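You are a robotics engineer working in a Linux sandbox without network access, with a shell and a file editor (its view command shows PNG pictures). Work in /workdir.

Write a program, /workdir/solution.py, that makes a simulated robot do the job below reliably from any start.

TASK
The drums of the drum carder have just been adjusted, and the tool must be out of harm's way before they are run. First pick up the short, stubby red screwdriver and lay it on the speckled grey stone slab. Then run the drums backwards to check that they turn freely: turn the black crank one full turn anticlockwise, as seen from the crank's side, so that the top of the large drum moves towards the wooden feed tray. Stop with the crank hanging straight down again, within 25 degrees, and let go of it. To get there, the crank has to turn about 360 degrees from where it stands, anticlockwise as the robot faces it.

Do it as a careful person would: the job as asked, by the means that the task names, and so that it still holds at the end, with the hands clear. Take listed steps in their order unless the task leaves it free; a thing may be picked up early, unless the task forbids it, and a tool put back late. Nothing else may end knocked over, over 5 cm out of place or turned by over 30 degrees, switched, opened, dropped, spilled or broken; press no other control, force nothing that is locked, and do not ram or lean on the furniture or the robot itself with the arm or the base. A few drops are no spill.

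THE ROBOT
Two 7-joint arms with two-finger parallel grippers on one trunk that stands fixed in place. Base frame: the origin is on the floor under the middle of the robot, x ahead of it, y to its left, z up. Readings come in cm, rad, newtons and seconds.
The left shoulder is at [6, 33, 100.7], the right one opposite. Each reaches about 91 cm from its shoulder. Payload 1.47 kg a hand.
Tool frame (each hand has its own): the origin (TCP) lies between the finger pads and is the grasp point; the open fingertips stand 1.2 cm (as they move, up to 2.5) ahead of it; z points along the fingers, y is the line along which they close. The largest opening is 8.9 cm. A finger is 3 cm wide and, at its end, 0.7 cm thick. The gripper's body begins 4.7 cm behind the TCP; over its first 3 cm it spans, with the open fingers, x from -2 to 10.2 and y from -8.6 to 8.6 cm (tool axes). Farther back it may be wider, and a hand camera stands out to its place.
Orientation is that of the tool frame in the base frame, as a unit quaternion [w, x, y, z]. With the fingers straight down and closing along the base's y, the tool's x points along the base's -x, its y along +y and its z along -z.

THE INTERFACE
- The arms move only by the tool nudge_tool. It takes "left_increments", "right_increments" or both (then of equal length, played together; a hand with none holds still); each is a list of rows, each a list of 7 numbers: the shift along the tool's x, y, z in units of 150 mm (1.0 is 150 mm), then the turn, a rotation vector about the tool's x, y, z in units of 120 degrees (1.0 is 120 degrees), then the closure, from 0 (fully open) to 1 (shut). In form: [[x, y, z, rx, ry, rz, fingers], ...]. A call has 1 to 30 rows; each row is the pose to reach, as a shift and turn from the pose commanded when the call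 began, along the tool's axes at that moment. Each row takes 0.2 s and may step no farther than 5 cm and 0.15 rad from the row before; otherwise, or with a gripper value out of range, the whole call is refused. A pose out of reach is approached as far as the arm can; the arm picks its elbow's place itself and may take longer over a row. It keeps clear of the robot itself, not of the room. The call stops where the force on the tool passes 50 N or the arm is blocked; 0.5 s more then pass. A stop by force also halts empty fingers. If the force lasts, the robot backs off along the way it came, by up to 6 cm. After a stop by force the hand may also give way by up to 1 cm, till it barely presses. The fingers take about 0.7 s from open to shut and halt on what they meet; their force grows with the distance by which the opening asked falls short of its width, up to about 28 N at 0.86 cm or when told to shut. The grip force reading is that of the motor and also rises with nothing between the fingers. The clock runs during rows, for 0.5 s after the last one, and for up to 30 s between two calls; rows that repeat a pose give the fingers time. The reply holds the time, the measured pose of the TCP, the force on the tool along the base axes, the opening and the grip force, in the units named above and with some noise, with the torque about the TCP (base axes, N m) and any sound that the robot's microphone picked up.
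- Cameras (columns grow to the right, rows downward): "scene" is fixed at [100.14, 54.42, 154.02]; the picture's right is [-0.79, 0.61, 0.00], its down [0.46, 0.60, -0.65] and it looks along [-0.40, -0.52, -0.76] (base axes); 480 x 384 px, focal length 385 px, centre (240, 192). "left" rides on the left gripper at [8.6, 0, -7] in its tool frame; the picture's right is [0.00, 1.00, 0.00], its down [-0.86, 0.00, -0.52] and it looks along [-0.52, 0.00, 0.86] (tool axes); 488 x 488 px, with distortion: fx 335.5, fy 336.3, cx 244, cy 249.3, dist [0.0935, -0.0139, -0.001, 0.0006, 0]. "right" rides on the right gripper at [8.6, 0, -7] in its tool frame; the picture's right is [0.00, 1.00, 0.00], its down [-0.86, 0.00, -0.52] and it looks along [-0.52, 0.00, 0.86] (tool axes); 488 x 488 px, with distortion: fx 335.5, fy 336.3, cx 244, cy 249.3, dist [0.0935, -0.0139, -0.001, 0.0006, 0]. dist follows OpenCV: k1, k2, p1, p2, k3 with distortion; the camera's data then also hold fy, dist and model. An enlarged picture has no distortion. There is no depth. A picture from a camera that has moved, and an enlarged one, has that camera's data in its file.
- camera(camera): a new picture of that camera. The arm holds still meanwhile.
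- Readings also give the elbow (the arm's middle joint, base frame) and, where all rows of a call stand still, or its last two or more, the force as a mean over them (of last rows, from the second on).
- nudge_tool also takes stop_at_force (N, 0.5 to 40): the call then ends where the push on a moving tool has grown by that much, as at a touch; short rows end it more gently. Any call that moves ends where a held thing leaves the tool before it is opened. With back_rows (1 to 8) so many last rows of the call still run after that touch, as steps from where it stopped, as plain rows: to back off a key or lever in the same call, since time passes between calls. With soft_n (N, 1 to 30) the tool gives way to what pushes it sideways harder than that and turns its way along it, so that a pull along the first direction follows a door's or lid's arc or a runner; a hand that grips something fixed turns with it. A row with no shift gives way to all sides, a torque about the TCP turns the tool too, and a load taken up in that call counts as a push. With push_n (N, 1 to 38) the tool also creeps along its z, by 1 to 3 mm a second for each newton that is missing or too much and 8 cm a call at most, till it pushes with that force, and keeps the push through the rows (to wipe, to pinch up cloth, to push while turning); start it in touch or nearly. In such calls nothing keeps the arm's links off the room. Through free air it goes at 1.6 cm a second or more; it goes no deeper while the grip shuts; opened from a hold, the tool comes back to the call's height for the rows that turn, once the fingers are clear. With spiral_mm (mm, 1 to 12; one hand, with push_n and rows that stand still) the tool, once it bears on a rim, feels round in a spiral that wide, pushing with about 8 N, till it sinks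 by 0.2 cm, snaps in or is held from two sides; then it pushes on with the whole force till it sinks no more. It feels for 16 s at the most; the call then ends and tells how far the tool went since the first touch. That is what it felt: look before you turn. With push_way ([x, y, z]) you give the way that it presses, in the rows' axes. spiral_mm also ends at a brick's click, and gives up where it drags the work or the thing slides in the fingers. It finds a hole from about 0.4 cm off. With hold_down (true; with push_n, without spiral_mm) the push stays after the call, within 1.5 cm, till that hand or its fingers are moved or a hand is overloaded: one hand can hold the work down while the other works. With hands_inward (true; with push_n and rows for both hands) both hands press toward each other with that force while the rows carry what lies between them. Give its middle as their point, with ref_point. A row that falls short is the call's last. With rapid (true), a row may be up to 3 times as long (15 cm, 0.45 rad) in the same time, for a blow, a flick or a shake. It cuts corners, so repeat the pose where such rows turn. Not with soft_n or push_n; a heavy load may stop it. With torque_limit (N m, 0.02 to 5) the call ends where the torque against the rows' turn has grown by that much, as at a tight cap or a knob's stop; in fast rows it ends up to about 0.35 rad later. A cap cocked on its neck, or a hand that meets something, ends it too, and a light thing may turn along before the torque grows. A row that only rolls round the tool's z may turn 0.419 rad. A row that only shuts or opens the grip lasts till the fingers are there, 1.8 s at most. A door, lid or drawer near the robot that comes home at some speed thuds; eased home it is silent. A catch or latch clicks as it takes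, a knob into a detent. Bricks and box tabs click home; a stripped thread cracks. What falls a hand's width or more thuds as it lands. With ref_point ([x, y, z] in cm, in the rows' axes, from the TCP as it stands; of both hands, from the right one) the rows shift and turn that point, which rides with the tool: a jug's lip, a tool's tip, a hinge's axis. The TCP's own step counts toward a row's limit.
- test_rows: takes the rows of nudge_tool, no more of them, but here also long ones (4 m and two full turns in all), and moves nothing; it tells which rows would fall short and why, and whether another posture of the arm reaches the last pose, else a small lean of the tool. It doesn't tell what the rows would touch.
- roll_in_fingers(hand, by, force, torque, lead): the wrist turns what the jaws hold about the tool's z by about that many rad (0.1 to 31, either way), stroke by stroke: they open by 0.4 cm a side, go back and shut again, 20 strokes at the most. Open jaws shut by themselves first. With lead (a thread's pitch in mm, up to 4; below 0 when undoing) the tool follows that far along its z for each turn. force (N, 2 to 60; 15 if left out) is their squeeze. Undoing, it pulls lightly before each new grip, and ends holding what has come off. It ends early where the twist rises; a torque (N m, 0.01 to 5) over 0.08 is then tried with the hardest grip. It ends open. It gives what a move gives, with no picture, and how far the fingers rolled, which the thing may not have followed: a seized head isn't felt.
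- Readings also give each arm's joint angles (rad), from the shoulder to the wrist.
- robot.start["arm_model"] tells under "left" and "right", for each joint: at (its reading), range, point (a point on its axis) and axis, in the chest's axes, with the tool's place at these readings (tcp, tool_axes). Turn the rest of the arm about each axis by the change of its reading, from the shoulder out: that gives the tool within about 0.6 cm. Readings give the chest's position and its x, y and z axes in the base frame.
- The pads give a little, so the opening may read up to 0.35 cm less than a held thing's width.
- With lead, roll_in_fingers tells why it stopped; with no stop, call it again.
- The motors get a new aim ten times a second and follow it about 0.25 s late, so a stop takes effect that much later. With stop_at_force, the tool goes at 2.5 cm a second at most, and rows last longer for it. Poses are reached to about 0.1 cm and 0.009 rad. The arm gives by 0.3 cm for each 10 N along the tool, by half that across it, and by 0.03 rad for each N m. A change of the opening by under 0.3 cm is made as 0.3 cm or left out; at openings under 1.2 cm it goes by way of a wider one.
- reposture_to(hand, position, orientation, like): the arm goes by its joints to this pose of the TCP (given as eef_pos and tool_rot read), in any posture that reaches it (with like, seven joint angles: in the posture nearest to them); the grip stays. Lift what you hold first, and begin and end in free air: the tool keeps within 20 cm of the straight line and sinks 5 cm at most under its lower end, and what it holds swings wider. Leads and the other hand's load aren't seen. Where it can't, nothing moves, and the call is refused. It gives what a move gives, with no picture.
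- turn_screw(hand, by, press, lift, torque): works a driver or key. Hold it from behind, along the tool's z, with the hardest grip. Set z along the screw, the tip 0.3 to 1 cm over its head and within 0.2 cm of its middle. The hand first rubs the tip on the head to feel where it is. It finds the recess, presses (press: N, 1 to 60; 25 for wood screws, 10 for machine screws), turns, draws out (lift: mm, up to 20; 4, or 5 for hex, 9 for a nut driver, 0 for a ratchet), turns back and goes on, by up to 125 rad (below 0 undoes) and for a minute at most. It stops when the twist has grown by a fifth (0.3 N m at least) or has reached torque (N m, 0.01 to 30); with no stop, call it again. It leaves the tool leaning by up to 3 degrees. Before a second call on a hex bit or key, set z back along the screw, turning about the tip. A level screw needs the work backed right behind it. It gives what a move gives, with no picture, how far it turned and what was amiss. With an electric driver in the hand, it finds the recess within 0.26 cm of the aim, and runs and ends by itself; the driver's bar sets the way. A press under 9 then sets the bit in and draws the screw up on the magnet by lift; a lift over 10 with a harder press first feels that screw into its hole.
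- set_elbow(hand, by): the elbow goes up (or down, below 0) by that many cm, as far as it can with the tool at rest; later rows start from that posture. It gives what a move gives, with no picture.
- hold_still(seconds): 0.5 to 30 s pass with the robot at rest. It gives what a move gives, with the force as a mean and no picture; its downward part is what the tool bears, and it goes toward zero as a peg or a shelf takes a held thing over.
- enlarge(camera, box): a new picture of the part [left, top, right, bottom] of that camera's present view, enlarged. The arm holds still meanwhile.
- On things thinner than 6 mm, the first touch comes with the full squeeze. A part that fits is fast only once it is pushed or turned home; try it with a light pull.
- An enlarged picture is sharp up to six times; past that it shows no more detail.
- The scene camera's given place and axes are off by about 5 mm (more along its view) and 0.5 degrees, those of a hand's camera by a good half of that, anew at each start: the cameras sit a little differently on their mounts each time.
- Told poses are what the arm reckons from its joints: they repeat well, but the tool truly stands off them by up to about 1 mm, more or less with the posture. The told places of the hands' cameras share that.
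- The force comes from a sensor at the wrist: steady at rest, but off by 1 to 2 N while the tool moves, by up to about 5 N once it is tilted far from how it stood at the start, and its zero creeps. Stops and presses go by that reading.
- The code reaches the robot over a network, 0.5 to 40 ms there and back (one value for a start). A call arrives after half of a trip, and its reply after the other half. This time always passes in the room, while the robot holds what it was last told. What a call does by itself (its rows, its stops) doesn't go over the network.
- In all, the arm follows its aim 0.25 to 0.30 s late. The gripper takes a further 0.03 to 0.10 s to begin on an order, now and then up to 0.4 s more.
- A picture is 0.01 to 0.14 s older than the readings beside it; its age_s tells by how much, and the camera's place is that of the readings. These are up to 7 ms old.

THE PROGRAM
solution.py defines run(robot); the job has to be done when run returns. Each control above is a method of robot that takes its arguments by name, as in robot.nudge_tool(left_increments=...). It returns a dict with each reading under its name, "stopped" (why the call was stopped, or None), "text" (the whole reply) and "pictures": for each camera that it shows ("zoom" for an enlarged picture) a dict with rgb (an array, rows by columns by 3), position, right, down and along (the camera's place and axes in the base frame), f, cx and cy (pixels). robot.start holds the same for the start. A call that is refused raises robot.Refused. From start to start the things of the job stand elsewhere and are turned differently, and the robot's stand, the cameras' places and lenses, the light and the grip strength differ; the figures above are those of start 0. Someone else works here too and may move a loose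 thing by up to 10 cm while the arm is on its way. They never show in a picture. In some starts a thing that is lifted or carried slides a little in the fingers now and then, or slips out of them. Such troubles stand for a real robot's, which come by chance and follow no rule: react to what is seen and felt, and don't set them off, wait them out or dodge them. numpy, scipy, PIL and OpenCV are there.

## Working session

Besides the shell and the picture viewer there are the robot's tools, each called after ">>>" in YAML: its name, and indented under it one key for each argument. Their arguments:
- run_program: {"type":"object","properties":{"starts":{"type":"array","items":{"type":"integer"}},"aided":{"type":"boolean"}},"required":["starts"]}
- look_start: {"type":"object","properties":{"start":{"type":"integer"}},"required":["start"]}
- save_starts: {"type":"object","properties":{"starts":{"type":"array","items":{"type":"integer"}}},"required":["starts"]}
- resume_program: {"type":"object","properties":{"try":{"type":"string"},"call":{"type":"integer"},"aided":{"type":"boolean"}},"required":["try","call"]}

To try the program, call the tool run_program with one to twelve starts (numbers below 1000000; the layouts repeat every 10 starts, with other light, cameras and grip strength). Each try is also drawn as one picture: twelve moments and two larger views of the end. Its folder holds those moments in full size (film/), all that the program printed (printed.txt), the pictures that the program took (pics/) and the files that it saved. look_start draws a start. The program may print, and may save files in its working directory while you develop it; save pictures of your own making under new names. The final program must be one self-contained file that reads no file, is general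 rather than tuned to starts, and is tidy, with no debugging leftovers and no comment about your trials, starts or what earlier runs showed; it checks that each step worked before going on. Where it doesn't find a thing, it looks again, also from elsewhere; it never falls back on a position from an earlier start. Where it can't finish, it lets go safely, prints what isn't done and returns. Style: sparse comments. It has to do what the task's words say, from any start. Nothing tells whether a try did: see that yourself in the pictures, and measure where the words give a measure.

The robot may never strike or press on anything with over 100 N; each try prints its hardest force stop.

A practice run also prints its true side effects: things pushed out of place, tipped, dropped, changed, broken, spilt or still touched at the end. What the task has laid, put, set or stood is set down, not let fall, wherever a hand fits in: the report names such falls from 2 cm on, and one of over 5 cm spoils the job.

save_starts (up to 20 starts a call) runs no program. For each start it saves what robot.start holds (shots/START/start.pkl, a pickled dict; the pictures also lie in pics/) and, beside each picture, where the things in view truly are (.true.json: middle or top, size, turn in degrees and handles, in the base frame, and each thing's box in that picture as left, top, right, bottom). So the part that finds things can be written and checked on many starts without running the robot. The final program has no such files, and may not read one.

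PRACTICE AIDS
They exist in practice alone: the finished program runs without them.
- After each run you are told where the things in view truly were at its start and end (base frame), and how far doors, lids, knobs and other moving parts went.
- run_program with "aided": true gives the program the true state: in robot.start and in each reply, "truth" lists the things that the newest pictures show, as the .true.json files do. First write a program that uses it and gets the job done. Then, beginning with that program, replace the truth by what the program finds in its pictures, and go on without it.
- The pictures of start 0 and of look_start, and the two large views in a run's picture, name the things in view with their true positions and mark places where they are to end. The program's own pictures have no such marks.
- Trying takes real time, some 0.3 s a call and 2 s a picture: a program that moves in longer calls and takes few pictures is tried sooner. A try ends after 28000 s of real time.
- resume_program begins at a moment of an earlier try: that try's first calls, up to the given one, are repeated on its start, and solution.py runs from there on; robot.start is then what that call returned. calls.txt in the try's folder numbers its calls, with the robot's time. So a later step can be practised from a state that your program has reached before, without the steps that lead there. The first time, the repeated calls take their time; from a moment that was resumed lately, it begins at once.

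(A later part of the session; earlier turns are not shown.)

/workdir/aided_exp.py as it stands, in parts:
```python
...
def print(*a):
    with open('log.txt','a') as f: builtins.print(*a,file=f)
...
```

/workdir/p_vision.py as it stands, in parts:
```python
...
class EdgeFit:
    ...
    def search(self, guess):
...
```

```bash
cd /workdir && cut -c1-200 runs/009_start1/log.txt; cat runs/009_start1/printed.txt
```

```text
fit_carder  -> (C[[49.36 -4.98 79.95] -45.06], ., 0.98)
slab_middle  -> [69.91 37.24 81.55]
   3.2 r n7 [ 36.   -32.99 114.7 ] err 0.05 w 8.87 F [0.0, 0.3, -0.4]  
   6.8 l n15 [ 56.04  14.9  106.11] err 0.03 w 8.87 F [-0.3, -0.4, 0.0]  
   10.2 l n14 [ 69.18  10.55 100.95] err 0.14 w 8.87 F [-0.5, -0.5, 0.3]  
view 1 left TRUE stubby [76.8, 0.7, 85.9] yaw 135.0 tilt 0 TRUE granit [70.2, 39.1, 80.8] yaw 76.0 tilt 0
fit_carder  -> (C[[49.44 -4.92 79.92] -44.92], ., 0.98)
fit_handle  -> (D[[76.82  0.68 85.85] own [15.44 23.29  5.93] yaw 315.4 pitch 0.0], 0.15)
fit_handle  -> (None, inf)
plan_grasp  -> G[-4.4 w1.7 s1 -3.3 [18.  6.  0.] hold 0.92 sc 6.39]
   14.2 l n5 [73.83  4.92 94.5 ] err 0.16 w 1.64 F [-0.1, 0.0, 0.2]  
view 2 left TRUE stubby [76.8, 0.7, 85.9] yaw 135.0 tilt 0 TRUE granit [70.2, 39.1, 80.8] yaw 76.0 tilt 0
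fit_handle  -> (D[[76.74  0.69 85.85] own [15.38 23.25  5.93] yaw 315.2 pitch 0.0], 0.09)
   16.8 l n10 [73.92  4.06 89.78] err 0.19 w 1.64 F [0.5, -0.5, 2.5] 5 
view 3 left TRUE stubby [72.4, 3.2, 85.9] yaw 133.0 tilt 0 TRUE granit [70.2, 39.1, 80.8] yaw 76.0 tilt 0
fit_handle  -> (D[[72.21  3.36 85.85] own [10.28 21.93  5.93] yaw 311.8 pitch 0.0], 0.36)
   18.3 l n3 [73.67  5.12 95.66] err 0.17 w 1.64 F [0.2, 0.1, 0.2]  
pick_up  -> False
view 4 left TRUE stubby [72.4, 3.3, 85.9] yaw 133.0 tilt 0 TRUE granit [70.2, 39.1, 80.8] yaw 76.0 tilt 0
fit_handle  -> (D[[72.31  3.26 85.85] own [10.42 21.94  5.93] yaw 312.1 pitch 0.0], 0.17)
plan_grasp  -> G[-4.4 w2.3 s1 -3.1 [ 9. 15.  3.] hold 0.87 sc 6.12]
   20.7 l n2 [71.23  7.92 94.46] err 0.09 w 2.36 F [-0.1, -0.6, 0.9]  
view 5 left TRUE stubby [72.4, 3.3, 85.9] yaw 133.0 tilt 0 TRUE granit [70.2, 39.1, 80.8] yaw 76.0 tilt 0
fit_handle  -> (D[[72.2   3.04 85.85] own [10.5  21.7   5.93] yaw 310.9 pitch 0.0], 0.32)
   24.3 l n10 [70.54  6.57 89.84] err 0.13 w 2.36 F [0.2, 0.1, 0.5] 5 
view 6 left TRUE stubby [72.4, 3.3, 85.9] yaw 133.0 tilt 0 TRUE granit [70.2, 39.1, 80.8] yaw 76.0 tilt 0
fit_handle  -> (D[[72.35  3.2  85.85] own [10.49 21.92  5.93] yaw 311.1 pitch 0.0], 0.28)
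   25.9 l n5 [70.4   6.18 87.73] err 0.03 w 2.36 F [0.0, 0.1, 0.7] 5 
view 7 left TRUE stubby [72.4, 3.3, 85.9] yaw 133.0 tilt 0 TRUE granit [70.2, 39.1, 80.8] yaw 76.0 tilt 0
fit_handle  -> (D[[72.3   3.22 85.85] own [10.44 21.9   5.93] yaw 311.8 pitch 0.0], 0.29)
   27.8 l n4 [70.4   6.21 87.73] err 0.02 w 0.59 F [0.2, 0.1, 0.9]  
pick_up  -> True
plan_laying  -> ([67.8  40.07 84.76], #, D[[69.91 37.24 82.88] own [-15.27  44.3    2.96] yaw 315.2 pitch 0.0])
   29.6 l n2 [70.92  7.17 91.6 ] err 0.11 w 0.59 F [0.0, 0.1, 0.0]  
plan_laying  -> ([67.8  40.07 84.76], #, D[[69.91 37.24 82.88] own [-15.27  44.3    2.96] yaw 315.2 pitch 0.0])
   lift 2
   34.4 l n20 [67.8  40.07 88.76] err 0.04 w 0.59 F [0.0, -0.2, 0.1]  
view 8 left TRUE stubby [70.0, 37.3, 87.0] yaw 135.0 tilt 0 TRUE granit [70.2, 39.1, 80.8] yaw 76.0 tilt 0
slab_middle  -> [68.17 37.18 81.52]
   36.3 l n4 [67.8  40.07 85.96] err 0.05 w 0.59 F [0.0, -0.1, 0.1] 8 
view 9 left TRUE stubby [69.9, 37.2, 84.2] yaw 135.0 tilt 0 TRUE granit [70.2, 39.1, 80.8] yaw 76.0 tilt 0
carries  -> True
   37.9 l n4 [67.8  40.07 84.36] err 0.36 w 0.59 F [0.1, 0.1, 1.1] 4 stopped in row 4 (left hand): the force on the tool changed by as much as was asked; the commanded pose now lies on the row's line,
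   39.2 l n4 [67.79 40.02 84.72] err 0.03 w 0.59 F [0.2, 0.0, 1.1]  
view 10 left TRUE stubby [69.9, 37.2, 82.9] yaw 135.0 tilt 0 TRUE granit [70.2, 39.1, 80.8] yaw 76.0 tilt 0
carries  -> True
   40.9 l n4 [67.81 40.02 84.74] err 0.00 w 2.29 F [0.1, 0.1, 0.6]  
   42.6 l n6 [69.14 42.48 94.34] err 0.03 w 2.29 F [0.0, -0.1, 0.4]  
lay_on_slab  -> [69.91 37.24 82.88]
view 11 left TRUE stubby [69.9, 37.2, 82.9] yaw 135.0 tilt 0 TRUE granit [70.2, 39.1, 80.8] yaw 76.0 tilt 0
fit_handle  -> (D[[69.89 37.13 82.85] own [-15.21  44.21   2.93] yaw 314.3 pitch 0.0], 0.18)
carries  -> True
   45.8 l n12 [ 36.    33.01 114.7 ] err 0.11 w 2.29 F [0.1, 0.0, -0.1]  
   48.4 r n10 [ 44.14   0.37 108.6 ] err 0.12 w 8.87 F [-0.2, 0.1, 0.5]  
view 12 right TRUE stubby [69.9, 37.2, 82.9] yaw 135.0 tilt 0 TRUE granit [70.2, 39.1, 80.8] yaw 76.0 tilt 0
fit_carder  -> (C[[49.43 -4.9  79.9 ] -44.97], ., 0.98)
find_crank  -> 0.18
measure_crank  -> 0.18
   50.1 r n5 [40.6   1.24 92.34] err 0.10 w 4.45 F [-0.3, 0.0, 0.5]  
   51.7 r n5 [42.25 -0.4  83.65] err 0.16 w 4.45 F [-0.1, 0.2, 0.5]  
   53.5 r n6 [42.8  -0.95 80.75] err 0.07 w 4.45 F [-0.4, -0.1, 0.2] 8 
   55.2 r n4 [42.74 -0.94 80.71] err 0.06 w 2.0 F [-0.4, 0.6, 0.3]  
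   59.0 r n9 [38.09 -5.67 85.08] err 0.18 w 2.0 F [-1.6, 1.1, -1.9] 20 
   62.9 r n9 [36.92 -6.83 92.85] err 0.11 w 2.0 F [-2.3, -0.8, -1.2] 20 
   66.7 r n9 [39.98 -3.77 99.51] err 0.13 w 2.0 F [-1.0, 0.6, -1.5] 20 
   70.5 r n9 [ 45.47   1.73 101.16] err 0.14 w 2.0 F [-0.2, -2.3, -1.0] 20 
   74.3 r n9 [50.18  6.44 96.84] err 0.22 w 2.0 F [-1.8, -5.1, 2.6] 20 
   78.1 r n9 [51.35  7.61 89.07] err 0.07 w 2.0 F [1.6, -1.8, 1.1] 20 
   82.0 r n9 [48.29  4.55 82.4 ] err 0.05 w 2.0 F [2.6, -1.0, 0.3] 20 
   85.8 r n9 [42.8  -0.95 80.75] err 0.09 w 2.0 F [1.6, 0.7, -0.8] 20 
   87.3 r n4 [42.76 -0.92 80.67] err 0.00 w 4.39 F [0.1, 0.0, 0.2]  
   89.3 r n7 [40.56  1.27 92.26] err 0.05 w 4.45 F [-0.2, -0.1, 0.2]  
wind  -> 6.47
   90.9 r n5 [ 42.8   -0.95 108.58] err 0.13 w 4.39 F [0.2, -0.2, -0.1]  
view 13 right TRUE stubby [69.9, 37.2, 82.9] yaw 135.0 tilt 0 TRUE granit [70.2, 39.1, 80.8] yaw 76.0 tilt 0
fit_carder  -> (C[[49.41 -4.91 79.94] -44.97], ., 0.98)
find_crank  -> 0.17
measure_crank  -> 6.46
   93.6 r n10 [ 36.   -32.99 114.7 ] err 0.08 w 4.45 F [-0.2, 0.1, 0.5]  
```

View /workdir/runs/009_start1/film.png

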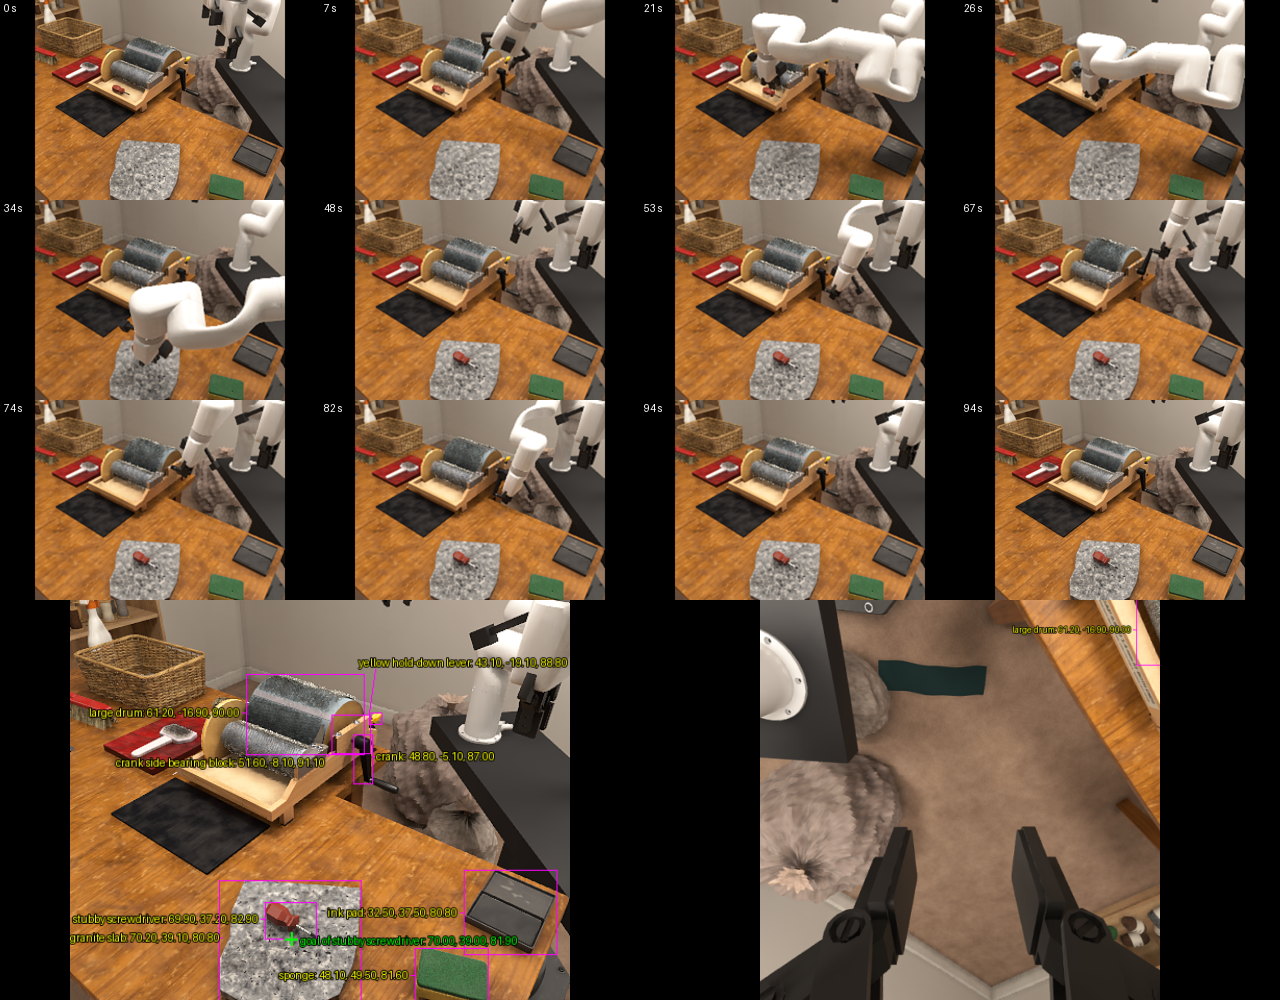

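>>> run_program:
  starts: [100,103,109,110,114,119,122,129]
  aided: true

```text
start 100: the program ran to its end; ended at 107 s after 58 calls; force stops 0; side effects: none; picture: runs/010_start100/film.png
truly, at the start (base frame, cm): stubby screwdriver middle [80.3, -9.9, 85.9], turned 135.0 degrees; granite slab middle [72.4, 27.5, 80.8], turned 11.0 degrees; crank middle [52.3, -15.7, 87.0], turned to 0.0 degrees (shut 0.0, open 360.0); crank side rear block screw middle [53.8, -20.1, 93.2], turned to -0.0 degrees (shut 0.0, open 360.0); crank side bearing block middle [55.1, -18.7, 91.1], slid to -0.08 (shut -0.2, open 0.4); crank side front block screw middle [59.0, -14.9, 93.2], turned to -0.0 degrees (shut 0.0, open 360.0); yellow hold-down lever middle [46.6, -29.7, 88.8], turned to 0.0 degrees (shut 0.0, open 90.0); hold-down jaw middle [48.6, -27.7, 87.9], slid to -0.01 (shut -0.1, open 0.2); ink pad middle [36.1, 26.9, 80.8], turned 135.0 degrees; rear cap screw middle [63.5, -10.3, 92.9], turned to -0.0 degrees (shut 0.0, open 360.0); fibre guard middle [64.8, -11.4, 92.9], slid to 0.0 (shut 0.0, open 0.8); fibre guard screw middle [64.8, -11.5, 92.8], turned to -0.0 degrees (shut 0.0, open 360.0); crank grip middle [47.5, -12.9, 79.8], turned to 0.0 degrees (shut 0.0, open 360.0); front cap screw middle [68.3, -5.4, 92.9], turned to -0.0 degrees (shut 0.0, open 360.0); large drum middle [64.7, -27.5, 90.0], turned to 0.0 degrees (shut 0.0, open 360.0); sponge middle [51.6, 38.9, 81.6]
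truly, at the end (base frame, cm): stubby screwdriver middle [71.1, 27.9, 82.9], turned 135.0 degrees; granite slab middle [72.4, 27.5, 80.8], turned 11.0 degrees; crank middle [52.3, -15.7, 87.0], turned to -359.0 degrees (shut 0.0, open 360.0); yellow hold-down lever middle [46.6, -29.7, 88.8], turned to 0.0 degrees (shut 0.0, open 90.0); hold-down jaw middle [48.6, -27.7, 87.9], slid to -0.01 (shut -0.1, open 0.2); crank side bearing block middle [55.1, -18.7, 91.1], slid to -0.08 (shut -0.2, open 0.4); ink pad middle [36.1, 26.9, 80.8], turned 135.0 degrees; crank side front block screw middle [59.0, -14.9, 93.2], turned to -0.0 degrees (shut 0.0, open 360.0); sponge middle [51.6, 38.9, 81.6]; large drum middle [64.7, -27.5, 90.0], turned to -359.0 degrees (shut 0.0, open 360.0); crank grip middle [47.7, -12.7, 79.8], turned to -359.5 degrees (shut 0.0, open 360.0); fibre guard middle [64.8, -11.4, 92.9], slid to 0.0 (shut 0.0, open 0.8)
truly, parts that move: crank turns from 0 (shut) to 360 (open) degrees: 0 at the start, -359 to 0.9 on the way, -359 at the end; crank side rear block screw turns from 0 (shut) to 360 (open) degrees: -0 at the start, -0 to -0 on the way, 0 at the end; crank side bearing block slides from -2 (shut) to 4 (open) mm: -0.8 at the start, -0.8 to -0.8 on the way, -0.8 at the end; crank side front block screw turns from 0 (shut) to 360 (open) degrees: -0 at the start, -0 to -0 on the way, -0 at the end; yellow hold-down lever turns from 0 (shut) to 90 (open) degrees: 0 at the start, 0 to 0 on the way, 0 at the end; hold-down jaw slides from -1 (shut) to 2 (open) mm: -0.1 at the start, -0.1 to -0.1 on the way, -0.1 at the end; rear cap screw turns from 0 (shut) to 360 (open) degrees: -0 at the start, -0 to -0 on the way, 0 at the end; fibre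 guard slides from 0 (shut) to 8 (open) mm: 0 at the start, 0 to 0 on the way, 0 at the end

start 103: the program ran to its end; ended at 85 s after 41 calls; force stops 0; side effects: none; picture: runs/010_start103/film.png
truly, at the start (base frame, cm): stubby screwdriver middle [80.3, -2.8, 85.9], turned 135.0 degrees; granite slab middle [59.8, 20.3, 80.8], turned 2.0 degrees; crank middle [52.3, -8.6, 87.0], turned to 0.0 degrees (shut 0.0, open 360.0); yellow hold-down lever middle [46.6, -22.7, 88.8], turned to 0.0 degrees (shut 0.0, open 90.0); crank side rear block screw middle [53.8, -13.0, 93.2], turned to -0.0 degrees (shut 0.0, open 360.0); hold-down jaw middle [48.6, -20.6, 87.9], slid to -0.01 (shut -0.1, open 0.2); crank side bearing block middle [55.1, -11.6, 91.1], slid to -0.08 (shut -0.2, open 0.4); crank side front block screw middle [59.0, -7.8, 93.2], turned to -0.0 degrees (shut 0.0, open 360.0); large drum middle [64.7, -20.4, 90.0], turned to 0.0 degrees (shut 0.0, open 360.0); crank grip middle [47.5, -5.8, 79.8], turned to 0.0 degrees (shut 0.0, open 360.0); fibre guard middle [64.8, -4.3, 92.9], slid to 0.0 (shut 0.0, open 0.8); drum carder middle [70.8, -14.7, 87.7], turned 135.0 degrees; pulley side bearing block middle [74.0, -30.6, 91.1], slid to 0.01 (shut -0.2, open 0.4); front cap screw middle [68.3, 1.7, 92.9], turned to -0.0 degrees (shut 0.0, open 360.0); small drum middle [75.3, -11.7, 88.9], turned to 0.0 degrees (shut 0.0, open 360.0); pulley side front block screw middle [77.9, -26.7, 93.2], turned to -0.0 degrees (shut 0.0, open 360.0)
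truly, at the end (base frame, cm): stubby screwdriver middle [60.1, 20.1, 82.9], turned 135.0 degrees; granite slab middle [59.8, 20.3, 80.8], turned 2.0 degrees; crank middle [52.3, -8.6, 87.0], turned to -359.4 degrees (shut 0.0, open 360.0); yellow hold-down lever middle [46.6, -22.7, 88.8], turned to 0.0 degrees (shut 0.0, open 90.0); hold-down jaw middle [48.6, -20.6, 87.9], slid to -0.01 (shut -0.1, open 0.2); ink pad middle [36.1, 34.0, 80.8], turned 135.0 degrees; crank side rear block screw middle [53.8, -13.0, 93.2], turned to 0.0 degrees (shut 0.0, open 360.0); crank side bearing block middle [55.1, -11.6, 91.1], slid to -0.08 (shut -0.2, open 0.4); sponge middle [51.6, 46.0, 81.6]; large drum middle [64.7, -20.4, 90.0], turned to -359.4 degrees (shut 0.0, open 360.0); crank side front block screw middle [59.0, -7.8, 93.2], turned to 0.0 degrees (shut 0.0, open 360.0); pulley side bearing block middle [74.0, -30.6, 91.1], slid to 0.01 (shut -0.2, open 0.4)
truly, parts that move: crank turns from 0 (shut) to 360 (open) degrees: 0 at the start, -359.4 to 0.7 on the way, -359.4 at the end; yellow hold-down lever turns from 0 (shut) to 90 (open) degrees: 0 at the start, 0 to 0 on the way, 0 at the end; crank side rear block screw turns from 0 (shut) to 360 (open) degrees: -0 at the start, -0 to -0 on the way, 0 at the end; hold-down jaw slides from -1 (shut) to 2 (open) mm: -0.1 at the start, -0.1 to -0.1 on the way, -0.1 at the end; crank side bearing block slides from -2 (shut) to 4 (open) mm: -0.8 at the start, -0.8 to -0.8 on the way, -0.8 at the end; crank side front block screw turns from 0 (shut) to 360 (open) degrees: -0 at the start, -0 to -0 on the way, 0 at the end; large drum turns from 0 (shut) to 360 (open) degrees: 0 at the start, -359.4 to 0.7 on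 the way, -359.4 at the end; crank grip turns from 0 (shut) to 360 (open) degrees: 0 at the start, -360 to 0.2 on the way, -359.7 at the end

start 109: the program ran to its end; ended at 86 s after 44 calls; force stops 0; side effects: none; picture: runs/010_start109/film.png
truly, at the start (base frame, cm): stubby screwdriver middle [83.8, -6.3, 85.9], turned 135.0 degrees; granite slab middle [80.4, 30.9, 80.8], turned -20.0 degrees; crank middle [55.8, -12.2, 87.0], turned to 0.0 degrees (shut 0.0, open 360.0); crank side rear block screw middle [57.3, -16.5, 93.2], turned to -0.0 degrees (shut 0.0, open 360.0); yellow hold-down lever middle [50.2, -26.2, 88.8], turned to 0.0 degrees (shut 0.0, open 90.0); hold-down jaw middle [52.1, -24.1, 87.9], slid to -0.01 (shut -0.1, open 0.2); crank side bearing block middle [58.6, -15.2, 91.1], slid to -0.08 (shut -0.2, open 0.4); crank side front block screw middle [62.5, -11.3, 93.2], turned to -0.0 degrees (shut 0.0, open 360.0); crank grip middle [51.1, -9.3, 79.8], turned to 0.0 degrees (shut 0.0, open 360.0); rear cap screw middle [67.1, -6.7, 92.9], turned to -0.0 degrees (shut 0.0, open 360.0); fibre guard middle [68.4, -7.9, 92.9], slid to 0.0 (shut 0.0, open 0.8); fibre guard screw middle [68.4, -8.0, 92.8], turned to -0.0 degrees (shut 0.0, open 360.0); ink pad middle [39.6, 30.4, 80.8], turned 135.0 degrees; large drum middle [68.2, -23.9, 90.0], turned to 0.0 degrees (shut 0.0, open 360.0); front cap screw middle [71.8, -1.9, 92.9], turned to -0.0 degrees (shut 0.0, open 360.0)
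truly, at the end (base frame, cm): stubby screwdriver middle [80.7, 29.8, 82.9], turned 135.0 degrees; granite slab middle [80.4, 30.9, 80.8], turned -20.0 degrees; crank middle [55.8, -12.2, 87.0], turned to -359.6 degrees (shut 0.0, open 360.0); yellow hold-down lever middle [50.2, -26.2, 88.8], turned to 0.0 degrees (shut 0.0, open 90.0); hold-down jaw middle [52.1, -24.1, 87.9], slid to -0.01 (shut -0.1, open 0.2); ink pad middle [39.6, 30.4, 80.8], turned 135.0 degrees; crank side bearing block middle [58.6, -15.2, 91.1], slid to -0.08 (shut -0.2, open 0.4); sponge middle [55.2, 42.4, 81.6]; large drum middle [68.2, -23.9, 90.0], turned to -359.6 degrees (shut 0.0, open 360.0); crank grip middle [51.1, -9.3, 79.8], turned to -360.5 degrees (shut 0.0, open 360.0)
truly, parts that move: crank turns from 0 (shut) to 360 (open) degrees: 0 at the start, -359.6 to 0.3 on the way, -359.6 at the end; crank side rear block screw turns from 0 (shut) to 360 (open) degrees: -0 at the start, -0 to -0 on the way, 0 at the end; yellow hold-down lever turns from 0 (shut) to 90 (open) degrees: 0 at the start, 0 to 0 on the way, 0 at the end; hold-down jaw slides from -1 (shut) to 2 (open) mm: -0.1 at the start, -0.1 to -0.1 on the way, -0.1 at the end; crank side bearing block slides from -2 (shut) to 4 (open) mm: -0.8 at the start, -0.8 to -0.8 on the way, -0.8 at the end; crank side front block screw turns from 0 (shut) to 360 (open) degrees: -0 at the start, -0 to -0 on the way, 0 at the end; crank grip turns from 0 (shut) to 360 (open) degrees: 0 at the start, -360.5 to 0 on the way, -360.5 at the end; rear cap screw turns from 0 (shut) to 360 (open) degrees: -0 at the start, -0 to -0 on the way, 0 at the end

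start 110: the program ran to its end; ended at 87 s after 43 calls; force stops 0; side effects: none; picture: runs/010_start110/film.png
truly, at the start (base frame, cm): stubby screwdriver middle [80.3, -9.9, 85.9], turned 135.0 degrees; granite slab middle [72.4, 27.5, 80.8], turned 11.0 degrees; crank middle [52.3, -15.7, 87.0], turned to 0.0 degrees (shut 0.0, open 360.0); crank side rear block screw middle [53.8, -20.1, 93.2], turned to -0.0 degrees (shut 0.0, open 360.0); crank side bearing block middle [55.1, -18.7, 91.1], slid to -0.08 (shut -0.2, open 0.4); crank side front block screw middle [59.0, -14.9, 93.2], turned to -0.0 degrees (shut 0.0, open 360.0); yellow hold-down lever middle [46.6, -29.7, 88.8], turned to 0.0 degrees (shut 0.0, open 90.0); hold-down jaw middle [48.6, -27.7, 87.9], slid to -0.01 (shut -0.1, open 0.2); ink pad middle [36.1, 26.9, 80.8], turned 135.0 degrees; rear cap screw middle [63.5, -10.3, 92.9], turned to -0.0 degrees (shut 0.0, open 360.0); fibre guard middle [64.8, -11.4, 92.9], slid to 0.0 (shut 0.0, open 0.8); fibre guard screw middle [64.8, -11.5, 92.8], turned to -0.0 degrees (shut 0.0, open 360.0); crank grip middle [47.5, -12.9, 79.8], turned to 0.0 degrees (shut 0.0, open 360.0); front cap screw middle [68.3, -5.4, 92.9], turned to -0.0 degrees (shut 0.0, open 360.0); large drum middle [64.7, -27.5, 90.0], turned to 0.0 degrees (shut 0.0, open 360.0); sponge middle [51.6, 38.9, 81.6]
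truly, at the end (base frame, cm): stubby screwdriver middle [72.3, 26.9, 82.9], turned 135.0 degrees; granite slab middle [72.4, 27.5, 80.8], turned 11.0 degrees; crank middle [52.3, -15.7, 87.0], turned to -359.2 degrees (shut 0.0, open 360.0); yellow hold-down lever middle [46.6, -29.7, 88.8], turned to 0.0 degrees (shut 0.0, open 90.0); hold-down jaw middle [48.6, -27.7, 87.9], slid to -0.01 (shut -0.1, open 0.2); crank side bearing block middle [55.1, -18.7, 91.1], slid to -0.08 (shut -0.2, open 0.4); ink pad middle [36.1, 26.9, 80.8], turned 135.0 degrees; sponge middle [51.6, 38.9, 81.6]; large drum middle [64.7, -27.5, 90.0], turned to -359.2 degrees (shut 0.0, open 360.0); crank grip middle [47.6, -12.8, 79.8], turned to -359.1 degrees (shut 0.0, open 360.0); fibre guard middle [64.8, -11.4, 92.9], slid to 0.0 (shut 0.0, open 0.8); pulley side bearing block middle [74.0, -37.7, 91.1], slid to 0.01 (shut -0.2, open 0.4)
truly, parts that move: crank turns from 0 (shut) to 360 (open) degrees: 0 at the start, -359.2 to 0.3 on the way, -359.2 at the end; crank side rear block screw turns from 0 (shut) to 360 (open) degrees: -0 at the start, -0 to -0 on the way, 0 at the end; crank side bearing block slides from -2 (shut) to 4 (open) mm: -0.8 at the start, -0.8 to -0.8 on the way, -0.8 at the end; crank side front block screw turns from 0 (shut) to 360 (open) degrees: -0 at the start, -0 to -0 on the way, 0 at the end; yellow hold-down lever turns from 0 (shut) to 90 (open) degrees: 0 at the start, 0 to 0 on the way, 0 at the end; hold-down jaw slides from -1 (shut) to 2 (open) mm: -0.1 at the start, -0.1 to -0.1 on the way, -0.1 at the end; rear cap screw turns from 0 (shut) to 360 (open) degrees: -0 at the start, -0 to -0 on the way, 0 at the end; fibre guard slides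 from 0 (shut) to 8 (open) mm: 0 at the start, 0 to 0 on the way, 0 at the end

start 114: the program ran to its end; ended at 18 s after 10 calls; force stops 0; side effects: none; picture: runs/010_start114/film.png
truly, at the start (base frame, cm): stubby screwdriver middle [80.3, -2.8, 85.9], turned 135.0 degrees; granite slab middle [81.2, 38.9, 80.8], turned 39.0 degrees; crank middle [52.3, -8.6, 87.0], turned to 0.0 degrees (shut 0.0, open 360.0); crank side rear block screw middle [53.8, -13.0, 93.2], turned to -0.0 degrees (shut 0.0, open 360.0); crank side bearing block middle [55.1, -11.6, 91.1], slid to -0.08 (shut -0.2, open 0.4); yellow hold-down lever middle [46.6, -22.7, 88.8], turned to 0.0 degrees (shut 0.0, open 90.0); crank side front block screw middle [59.0, -7.8, 93.2], turned to -0.0 degrees (shut 0.0, open 360.0); hold-down jaw middle [48.6, -20.6, 87.9], slid to -0.01 (shut -0.1, open 0.2); rear cap screw middle [63.5, -3.2, 92.9], turned to -0.0 degrees (shut 0.0, open 360.0); ink pad middle [36.1, 34.0, 80.8], turned 135.0 degrees; crank grip middle [47.5, -5.8, 79.8], turned to 0.0 degrees (shut 0.0, open 360.0); fibre guard middle [64.8, -4.3, 92.9], slid to 0.0 (shut 0.0, open 0.8); fibre guard screw middle [64.8, -4.5, 92.8], turned to -0.0 degrees (shut 0.0, open 360.0); front cap screw middle [68.3, 1.7, 92.9], turned to -0.0 degrees (shut 0.0, open 360.0); large drum middle [64.7, -20.4, 90.0], turned to 0.0 degrees (shut 0.0, open 360.0); sponge middle [51.6, 46.0, 81.6]
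truly, at the end (base frame, cm): stubby screwdriver middle [73.5, -1.4, 85.9], turned 138.0 degrees; granite slab middle [81.2, 38.9, 80.8], turned 39.0 degrees; crank middle [52.3, -8.6, 87.0], turned to 0.0 degrees (shut 0.0, open 360.0); fibre guard middle [64.8, -4.3, 92.9], slid to -0.0 (shut 0.0, open 0.8); small drum middle [75.3, -11.7, 88.9], turned to 0.0 degrees (shut 0.0, open 360.0); drum carder middle [70.8, -14.7, 87.7], turned 135.0 degrees; black sorting board middle [92.1, 1.6, 80.3], turned 135.0 degrees; crank side bearing block middle [55.1, -11.6, 91.1], slid to -0.08 (shut -0.2, open 0.4); large drum middle [64.7, -20.4, 90.0], turned to 0.0 degrees (shut 0.0, open 360.0); yellow hold-down lever middle [46.6, -22.7, 88.8], turned to 0.0 degrees (shut 0.0, open 90.0); hold-down jaw middle [48.6, -20.6, 87.9], slid to -0.01 (shut -0.1, open 0.2); pulley side bearing block middle [74.0, -30.6, 91.1], slid to 0.01 (shut -0.2, open 0.4); crank grip middle [47.5, -5.8, 79.8], turned to 0.0 degrees (shut 0.0, open 360.0); doffer pin middle [86.7, -25.9, 80.9], turned 134.0 degrees; wire slicker brush middle [101.2, -29.2, 83.1], turned 135.0 degrees; wing drawer middle [77.4, 38.5, 69.5], slid to 0.0 (shut 0.0, open 30.0)
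truly, parts that move: crank turns from 0 (shut) to 360 (open) degrees: 0 at the start, 0 to 0 on the way, 0 at the end; crank side rear block screw turns from 0 (shut) to 360 (open) degrees: -0 at the start, -0 to -0 on the way, -0 at the end; crank side bearing block slides from -2 (shut) to 4 (open) mm: -0.8 at the start, -0.8 to -0.8 on the way, -0.8 at the end; yellow hold-down lever turns from 0 (shut) to 90 (open) degrees: 0 at the start, 0 to 0 on the way, 0 at the end; crank side front block screw turns from 0 (shut) to 360 (open) degrees: -0 at the start, -0 to -0 on the way, -0 at the end; hold-down jaw slides from -1 (shut) to 2 (open) mm: -0.1 at the start, -0.1 to -0.1 on the way, -0.1 at the end; rear cap screw turns from 0 (shut) to 360 (open) degrees: -0 at the start, -0 to -0 on the way, -0 at the end; crank grip turns from 0 (shut) to 360 (open) degrees: 0 at the start, 0 to 0 on the way, 0 at the end
Not done: lay the screwdriver on the slab; turn the crank once anticlockwise (the screwdriver lies where neither hand can take it).

start 119: the program ran to its end; ended at 116 s after 71 calls; force stops 0; side effects: none; picture: runs/010_start119/film.png
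truly, at the start (base frame, cm): stubby screwdriver middle [83.8, -6.3, 85.9], turned 135.0 degrees; granite slab middle [80.4, 30.9, 80.8], turned -20.0 degrees; crank middle [55.8, -12.2, 87.0], turned to 0.0 degrees (shut 0.0, open 360.0); yellow hold-down lever middle [50.2, -26.2, 88.8], turned to 0.0 degrees (shut 0.0, open 90.0); hold-down jaw middle [52.1, -24.1, 87.9], slid to -0.01 (shut -0.1, open 0.2); crank side rear block screw middle [57.3, -16.5, 93.2], turned to -0.0 degrees (shut 0.0, open 360.0); crank side bearing block middle [58.6, -15.2, 91.1], slid to -0.08 (shut -0.2, open 0.4); crank side front block screw middle [62.5, -11.3, 93.2], turned to -0.0 degrees (shut 0.0, open 360.0); crank grip middle [51.1, -9.3, 79.8], turned to 0.0 degrees (shut 0.0, open 360.0); large drum middle [68.2, -23.9, 90.0], turned to 0.0 degrees (shut 0.0, open 360.0); fibre guard screw middle [68.4, -8.0, 92.8], turned to -0.0 degrees (shut 0.0, open 360.0); fibre guard middle [68.4, -7.9, 92.9], slid to 0.0 (shut 0.0, open 0.8); ink pad middle [39.6, 30.4, 80.8], turned 135.0 degrees; front cap screw middle [71.8, -1.9, 92.9], turned to -0.0 degrees (shut 0.0, open 360.0); drum carder middle [74.4, -18.3, 87.7], turned 135.0 degrees; pulley side bearing block middle [77.5, -34.2, 91.1], slid to 0.01 (shut -0.2, open 0.4)
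truly, at the end (base frame, cm): stubby screwdriver middle [81.6, 28.7, 82.9], turned 139.0 degrees; granite slab middle [80.4, 30.9, 80.8], turned -20.0 degrees; crank middle [55.9, -12.1, 87.0], turned to -358.7 degrees (shut 0.0, open 360.0); yellow hold-down lever middle [50.2, -26.2, 88.8], turned to 0.0 degrees (shut 0.0, open 90.0); hold-down jaw middle [52.1, -24.1, 87.9], slid to -0.01 (shut -0.1, open 0.2); ink pad middle [39.6, 30.4, 80.8], turned 135.0 degrees; crank side bearing block middle [58.6, -15.2, 91.1], slid to -0.08 (shut -0.2, open 0.4); sponge middle [55.2, 42.4, 81.6]; crank side front block screw middle [62.5, -11.3, 93.2], turned to 0.0 degrees (shut 0.0, open 360.0); large drum middle [68.2, -23.9, 90.0], turned to -358.7 degrees (shut 0.0, open 360.0); crank grip middle [51.2, -9.2, 79.8], turned to -359.4 degrees (shut 0.0, open 360.0)
truly, parts that move: crank turns from 0 (shut) to 360 (open) degrees: 0 at the start, -358.7 to 0.8 on the way, -358.7 at the end; yellow hold-down lever turns from 0 (shut) to 90 (open) degrees: 0 at the start, 0 to 0 on the way, 0 at the end; hold-down jaw slides from -1 (shut) to 2 (open) mm: -0.1 at the start, -0.1 to -0.1 on the way, -0.1 at the end; crank side rear block screw turns from 0 (shut) to 360 (open) degrees: -0 at the start, -0 to -0 on the way, 0 at the end; crank side bearing block slides from -2 (shut) to 4 (open) mm: -0.8 at the start, -0.8 to -0.8 on the way, -0.8 at the end; crank side front block screw turns from 0 (shut) to 360 (open) degrees: -0 at the start, -0 to -0 on the way, 0 at the end; crank grip turns from 0 (shut) to 360 (open) degrees: 0 at the start, -359.5 to 0.2 on the way, -359.4 at the end; large drum turns from 0 (shut) to 360 (open) degrees: 0 at the start, -358.7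 to 0.8 on the way, -358.7 at the end

start 122: the program ran to its end; ended at 89 s after 49 calls; force stops 0; side effects: none; picture: runs/010_start122/film.png
truly, at the start (base frame, cm): stubby screwdriver middle [73.2, -9.9, 85.9], turned 135.0 degrees; granite slab middle [54.6, 14.3, 80.8], turned 3.0 degrees; crank middle [45.2, -15.7, 87.0], turned to 0.0 degrees (shut 0.0, open 360.0); crank side rear block screw middle [46.7, -20.1, 93.2], turned to -0.0 degrees (shut 0.0, open 360.0); crank side bearing block middle [48.0, -18.7, 91.1], slid to -0.08 (shut -0.2, open 0.4); crank side front block screw middle [51.9, -14.9, 93.2], turned to -0.0 degrees (shut 0.0, open 360.0); yellow hold-down lever middle [39.6, -29.7, 88.8], turned to 0.0 degrees (shut 0.0, open 90.0); hold-down jaw middle [41.5, -27.7, 87.9], slid to -0.01 (shut -0.1, open 0.2); rear cap screw middle [56.5, -10.3, 92.9], turned to -0.0 degrees (shut 0.0, open 360.0); fibre guard middle [57.8, -11.4, 92.9], slid to 0.0 (shut 0.0, open 0.8); fibre guard screw middle [57.8, -11.5, 92.8], turned to -0.0 degrees (shut 0.0, open 360.0); ink pad middle [29.0, 26.9, 80.8], turned 135.0 degrees; crank grip middle [40.5, -12.9, 79.8], turned to 0.0 degrees (shut 0.0, open 360.0); large drum middle [57.6, -27.5, 90.0], turned to 0.0 degrees (shut 0.0, open 360.0); front cap screw middle [61.2, -5.4, 92.9], turned to -0.0 degrees (shut 0.0, open 360.0); sponge middle [44.5, 38.9, 81.6]
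truly, at the end (base frame, cm): stubby screwdriver middle [53.3, 13.4, 82.9], turned 127.0 degrees; granite slab middle [54.6, 14.3, 80.8], turned 3.0 degrees; crank middle [45.3, -15.7, 87.0], turned to -359.0 degrees (shut 0.0, open 360.0); yellow hold-down lever middle [39.6, -29.7, 88.8], turned to 0.0 degrees (shut 0.0, open 90.0); crank side rear block screw middle [46.7, -20.1, 93.2], turned to 0.0 degrees (shut 0.0, open 360.0); hold-down jaw middle [41.5, -27.7, 87.9], slid to -0.01 (shut -0.1, open 0.2); crank side bearing block middle [48.0, -18.7, 91.1], slid to -0.08 (shut -0.2, open 0.4); crank side front block screw middle [51.9, -14.9, 93.2], turned to 0.0 degrees (shut 0.0, open 360.0); large drum middle [57.6, -27.5, 90.0], turned to -359.0 degrees (shut 0.0, open 360.0); sponge middle [44.5, 38.9, 81.6]; ink pad middle [29.0, 26.9, 80.8], turned 135.0 degrees; pulley side rear block screw middle [65.7, -39.0, 93.2], turned to 0.0 degrees (shut 0.0, open 360.0); fibre guard middle [57.8, -11.4, 92.9], slid to 0.0 (shut 0.0, open 0.8); pulley side bearing block middle [66.9, -37.7, 91.1], slid to 0.01 (shut -0.2, open 0.4); crank grip middle [40.6, -12.7, 79.8], turned to -359.2 degrees (shut 0.0, open 360.0); drum carder middle [63.8, -21.8, 87.7], turned 135.0 degrees
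truly, parts that move: crank turns from 0 (shut) to 360 (open) degrees: 0 at the start, -359 to 0.3 on the way, -359 at the end; crank side rear block screw turns from 0 (shut) to 360 (open) degrees: -0 at the start, -0 to -0 on the way, 0 at the end; crank side bearing block slides from -2 (shut) to 4 (open) mm: -0.8 at the start, -0.8 to -0.8 on the way, -0.8 at the end; crank side front block screw turns from 0 (shut) to 360 (open) degrees: -0 at the start, -0 to -0 on the way, 0 at the end; yellow hold-down lever turns from 0 (shut) to 90 (open) degrees: 0 at the start, 0 to 0 on the way, 0 at the end; hold-down jaw slides from -1 (shut) to 2 (open) mm: -0.1 at the start, -0.1 to -0.1 on the way, -0.1 at the end; rear cap screw turns from 0 (shut) to 360 (open) degrees: -0 at the start, -0 to -0 on the way, 0 at the end; fibre guard slides from 0 (shut) to 8 (open) mm: 0 at the start, 0 to 0 on the way, 0 at the end

start 129: the program ran to its end; ended at 87 s after 45 calls; force stops 0; side effects: none; picture: runs/010_start129/film.png
truly, at the start (base frame, cm): stubby screwdriver middle [83.8, -6.3, 85.9], turned 135.0 degrees; granite slab middle [80.4, 30.9, 80.8], turned -20.0 degrees; crank middle [55.8, -12.2, 87.0], turned to 0.0 degrees (shut 0.0, open 360.0); crank side rear block screw middle [57.3, -16.5, 93.2], turned to -0.0 degrees (shut 0.0, open 360.0); crank side bearing block middle [58.6, -15.2, 91.1], slid to -0.08 (shut -0.2, open 0.4); yellow hold-down lever middle [50.2, -26.2, 88.8], turned to 0.0 degrees (shut 0.0, open 90.0); hold-down jaw middle [52.1, -24.1, 87.9], slid to -0.01 (shut -0.1, open 0.2); crank side front block screw middle [62.5, -11.3, 93.2], turned to -0.0 degrees (shut 0.0, open 360.0); crank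 grip middle [51.1, -9.3, 79.8], turned to 0.0 degrees (shut 0.0, open 360.0); rear cap screw middle [67.1, -6.7, 92.9], turned to -0.0 degrees (shut 0.0, open 360.0); fibre guard middle [68.4, -7.9, 92.9], slid to 0.0 (shut 0.0, open 0.8); fibre guard screw middle [68.4, -8.0, 92.8], turned to -0.0 degrees (shut 0.0, open 360.0); large drum middle [68.2, -23.9, 90.0], turned to 0.0 degrees (shut 0.0, open 360.0); front cap screw middle [71.8, -1.9, 92.9], turned to -0.0 degrees (shut 0.0, open 360.0); drum carder middle [74.4, -18.3, 87.7], turned 135.0 degrees; ink pad middle [39.6, 30.4, 80.8], turned 135.0 degrees
truly, at the end (base frame, cm): stubby screwdriver middle [80.7, 29.8, 82.9], turned 137.0 degrees; granite slab middle [80.4, 30.9, 80.8], turned -20.0 degrees; crank middle [55.8, -12.2, 87.0], turned to -359.7 degrees (shut 0.0, open 360.0); yellow hold-down lever middle [50.2, -26.2, 88.8], turned to 0.0 degrees (shut 0.0, open 90.0); hold-down jaw middle [52.1, -24.1, 87.9], slid to -0.01 (shut -0.1, open 0.2); ink pad middle [39.6, 30.4, 80.8], turned 135.0 degrees; crank side bearing block middle [58.6, -15.2, 91.1], slid to -0.08 (shut -0.2, open 0.4); sponge middle [55.2, 42.4, 81.6]; crank side front block screw middle [62.5, -11.3, 93.2], turned to 0.0 degrees (shut 0.0, open 360.0); large drum middle [68.2, -23.9, 90.0], turned to -359.7 degrees (shut 0.0, open 360.0); crank grip middle [51.1, -9.3, 79.8], turned to -359.5 degrees (shut 0.0, open 360.0)
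truly, parts that move: crank turns from 0 (shut) to 360 (open) degrees: 0 at the start, -359.7 to 0 on the way, -359.7 at the end; crank side rear block screw turns from 0 (shut) to 360 (open) degrees: -0 at the start, -0 to -0 on the way, 0 at the end; crank side bearing block slides from -2 (shut) to 4 (open) mm: -0.8 at the start, -0.8 to -0.8 on the way, -0.8 at the end; yellow hold-down lever turns from 0 (shut) to 90 (open) degrees: 0 at the start, 0 to 0 on the way, 0 at the end; hold-down jaw slides from -1 (shut) to 2 (open) mm: -0.1 at the start, -0.1 to -0.1 on the way, -0.1 at the end; crank side front block screw turns from 0 (shut) to 360 (open) degrees: -0 at the start, -0 to -0 on the way, 0 at the end; crank grip turns from 0 (shut) to 360 (open) degrees: 0 at the start, -359.5 to 0 on the way, -359.5 at the end; rear cap screw turns from 0 (shut) to 360 (open) degrees: -0 at the start, -0 to -0 on the way, 0 at the end
```

```bash
cd /workdir && cat > summ.py <<'E'
import sys,glob,re
for d in sorted(glob.glob(f'runs/{sys.argv[1]}_start*')):
    L=open(d+'/log.txt').read().splitlines(); out=[]; last=None; slab=None
    for l in L:
        m=re.search(r'TRUE granit \[([^\]]*)\]',l)
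        if m and m[1]!=slab: slab=m[1]; out.append(f'slab({slab[:-6]})')
        if l.startswith('fit_handle') and 'own' in l: last=re.sub(' +',' ',re.search(r'own \[([^\]]*)\] yaw (\S+)',l).expand(r'\1 y\2'))
        if l.startswith('plan_grasp'): out.append(f'@{last} '+re.sub(' +',' ',l[15:]))
        if l.startswith(('pick_up','lay_on','shift_in')): out.append(l[:4]+(':'+l.split('RAISED')[1] if 'RAISED' in l else ':F' if 'False' in l or 'None' in l else ''))
        if l.startswith('carries') and 'False' in l: out.append('notcarried')
        if l.startswith('slab_middle') and 'None' in l: out.append('noslab')
        if l.startswith('red_spots'): out.append('search')
        if l.startswith('measure_crank'): out.append('crank'+l.split('->')[-1])
        if 'stopped' in l and not re.search(r'\] 4 stopped.*as was asked',l): out.append('STOP['+l.split()[0]+' '+l.split('):')[1][:28]+']')
        if 'Traceback' in l: out.append('CRASH')
    print(d[5:],' '.join(out),open(d+'/printed.txt').read()[:200].strip())
E
python3 summ.py 010
```

```text
010_start100 slab(72.4, 27.5) @15.42 23.29 5.93 y315.4 G[-4.4 w1.7 s1 -2.8 [36. 9. 0.] hold 0.49 sc 5.86] pick:F @21.36 20.12 5.93 y311.9 G[-4.4 w1.7 s1 -3.2 [53. 27. 2.] hold 0.12 sc 4.44] pick shif @14.05 22.88 5.93 y311.2 G[-4.4 w3.1 s1 -3.0 [27. 6. 4.] hold 0.58 sc 5.43] pick lay_ crank 0.17 crank 6.45 
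010_start103 slab(59.8, 20.3) @15.43 23.3 5.93 y315.6 G[-4.4 w1.7 s1 -2.9 [31. 7. -0.] hold 0.57 sc 6.05] pick lay_ crank 0.18 crank 6.46 
010_start109 slab(80.4, 30.9) @15.44 23.3 5.93 y315.2 G[-4.4 w1.7 s1 -2.9 [37. 7. -0.] hold 0.53 sc 5.56] pick lay_ crank 0.17 crank 6.46 
010_start110 slab(72.4, 27.5) @15.43 23.3 5.93 y315.3 G[-4.4 w1.7 s1 -2.8 [35. 8. 0.] hold 0.54 sc 5.87] pick lay_ crank 0.18 crank 6.46 
010_start114 slab(81.2, 38.9) @15.41 23.29 5.93 y315.7 G[-4.4 w1.7 s1 -2.8 [31. 8. 1.] hold 0.58 sc 6.01] pick:F @ 9.58 19.45 5.93 y316.2 None @ 9.58 19.45 5.93 y316.2 None Not done: lay the screwdriver on the slab; turn the crank once anticlockwise (the screwdriver lies where neither hand can take it).
010_start119 slab(80.4, 30.9) @15.42 23.29 5.93 y315.2 G[-4.4 w1.7 s1 -2.7 [38. 8. 0.] hold 0.51 sc 5.64] pick STOP[19.4  the held thing left the too] lay_: Slipped() @14.98 23.34 5.93 y315.3 G[-4.4 w2.3 s1 -2.8 [37. 9. 4.] hold 0.43 sc 5.47] pick STOP[41.3  the held thing left the too] lay_: Slipped() @-12.94 46.43 2.93 y318.8 G[-4.4 w2.3 s1 -3.0 [24. 1. 0.] hold 0.92 sc 6.50] pick lay_ crank 0.17 crank 6.43 
010_start122 slab(54.6, 14.3) @15.45 23.28 5.93 y315.5 G[-4.4 w1.7 s1 -3.1 [20. 6. -0.] hold 0.85 sc 6.33] pick:F @21.22 22.47 5.93 y314.0 G[-4.4 w2.3 s1 -3.0 [38. 9. -7.] hold 0.39 sc 5.84] pick lay_ crank 0.18 crank 6.45 
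010_start129 slab(80.4, 30.9) @15.42 23.29 5.93 y315.3 G[-4.4 w1.7 s1 -2.7 [40. 10. 2.] hold 0.47 sc 5.55] pick lay_ crank 0.17 crank 6.46 
```

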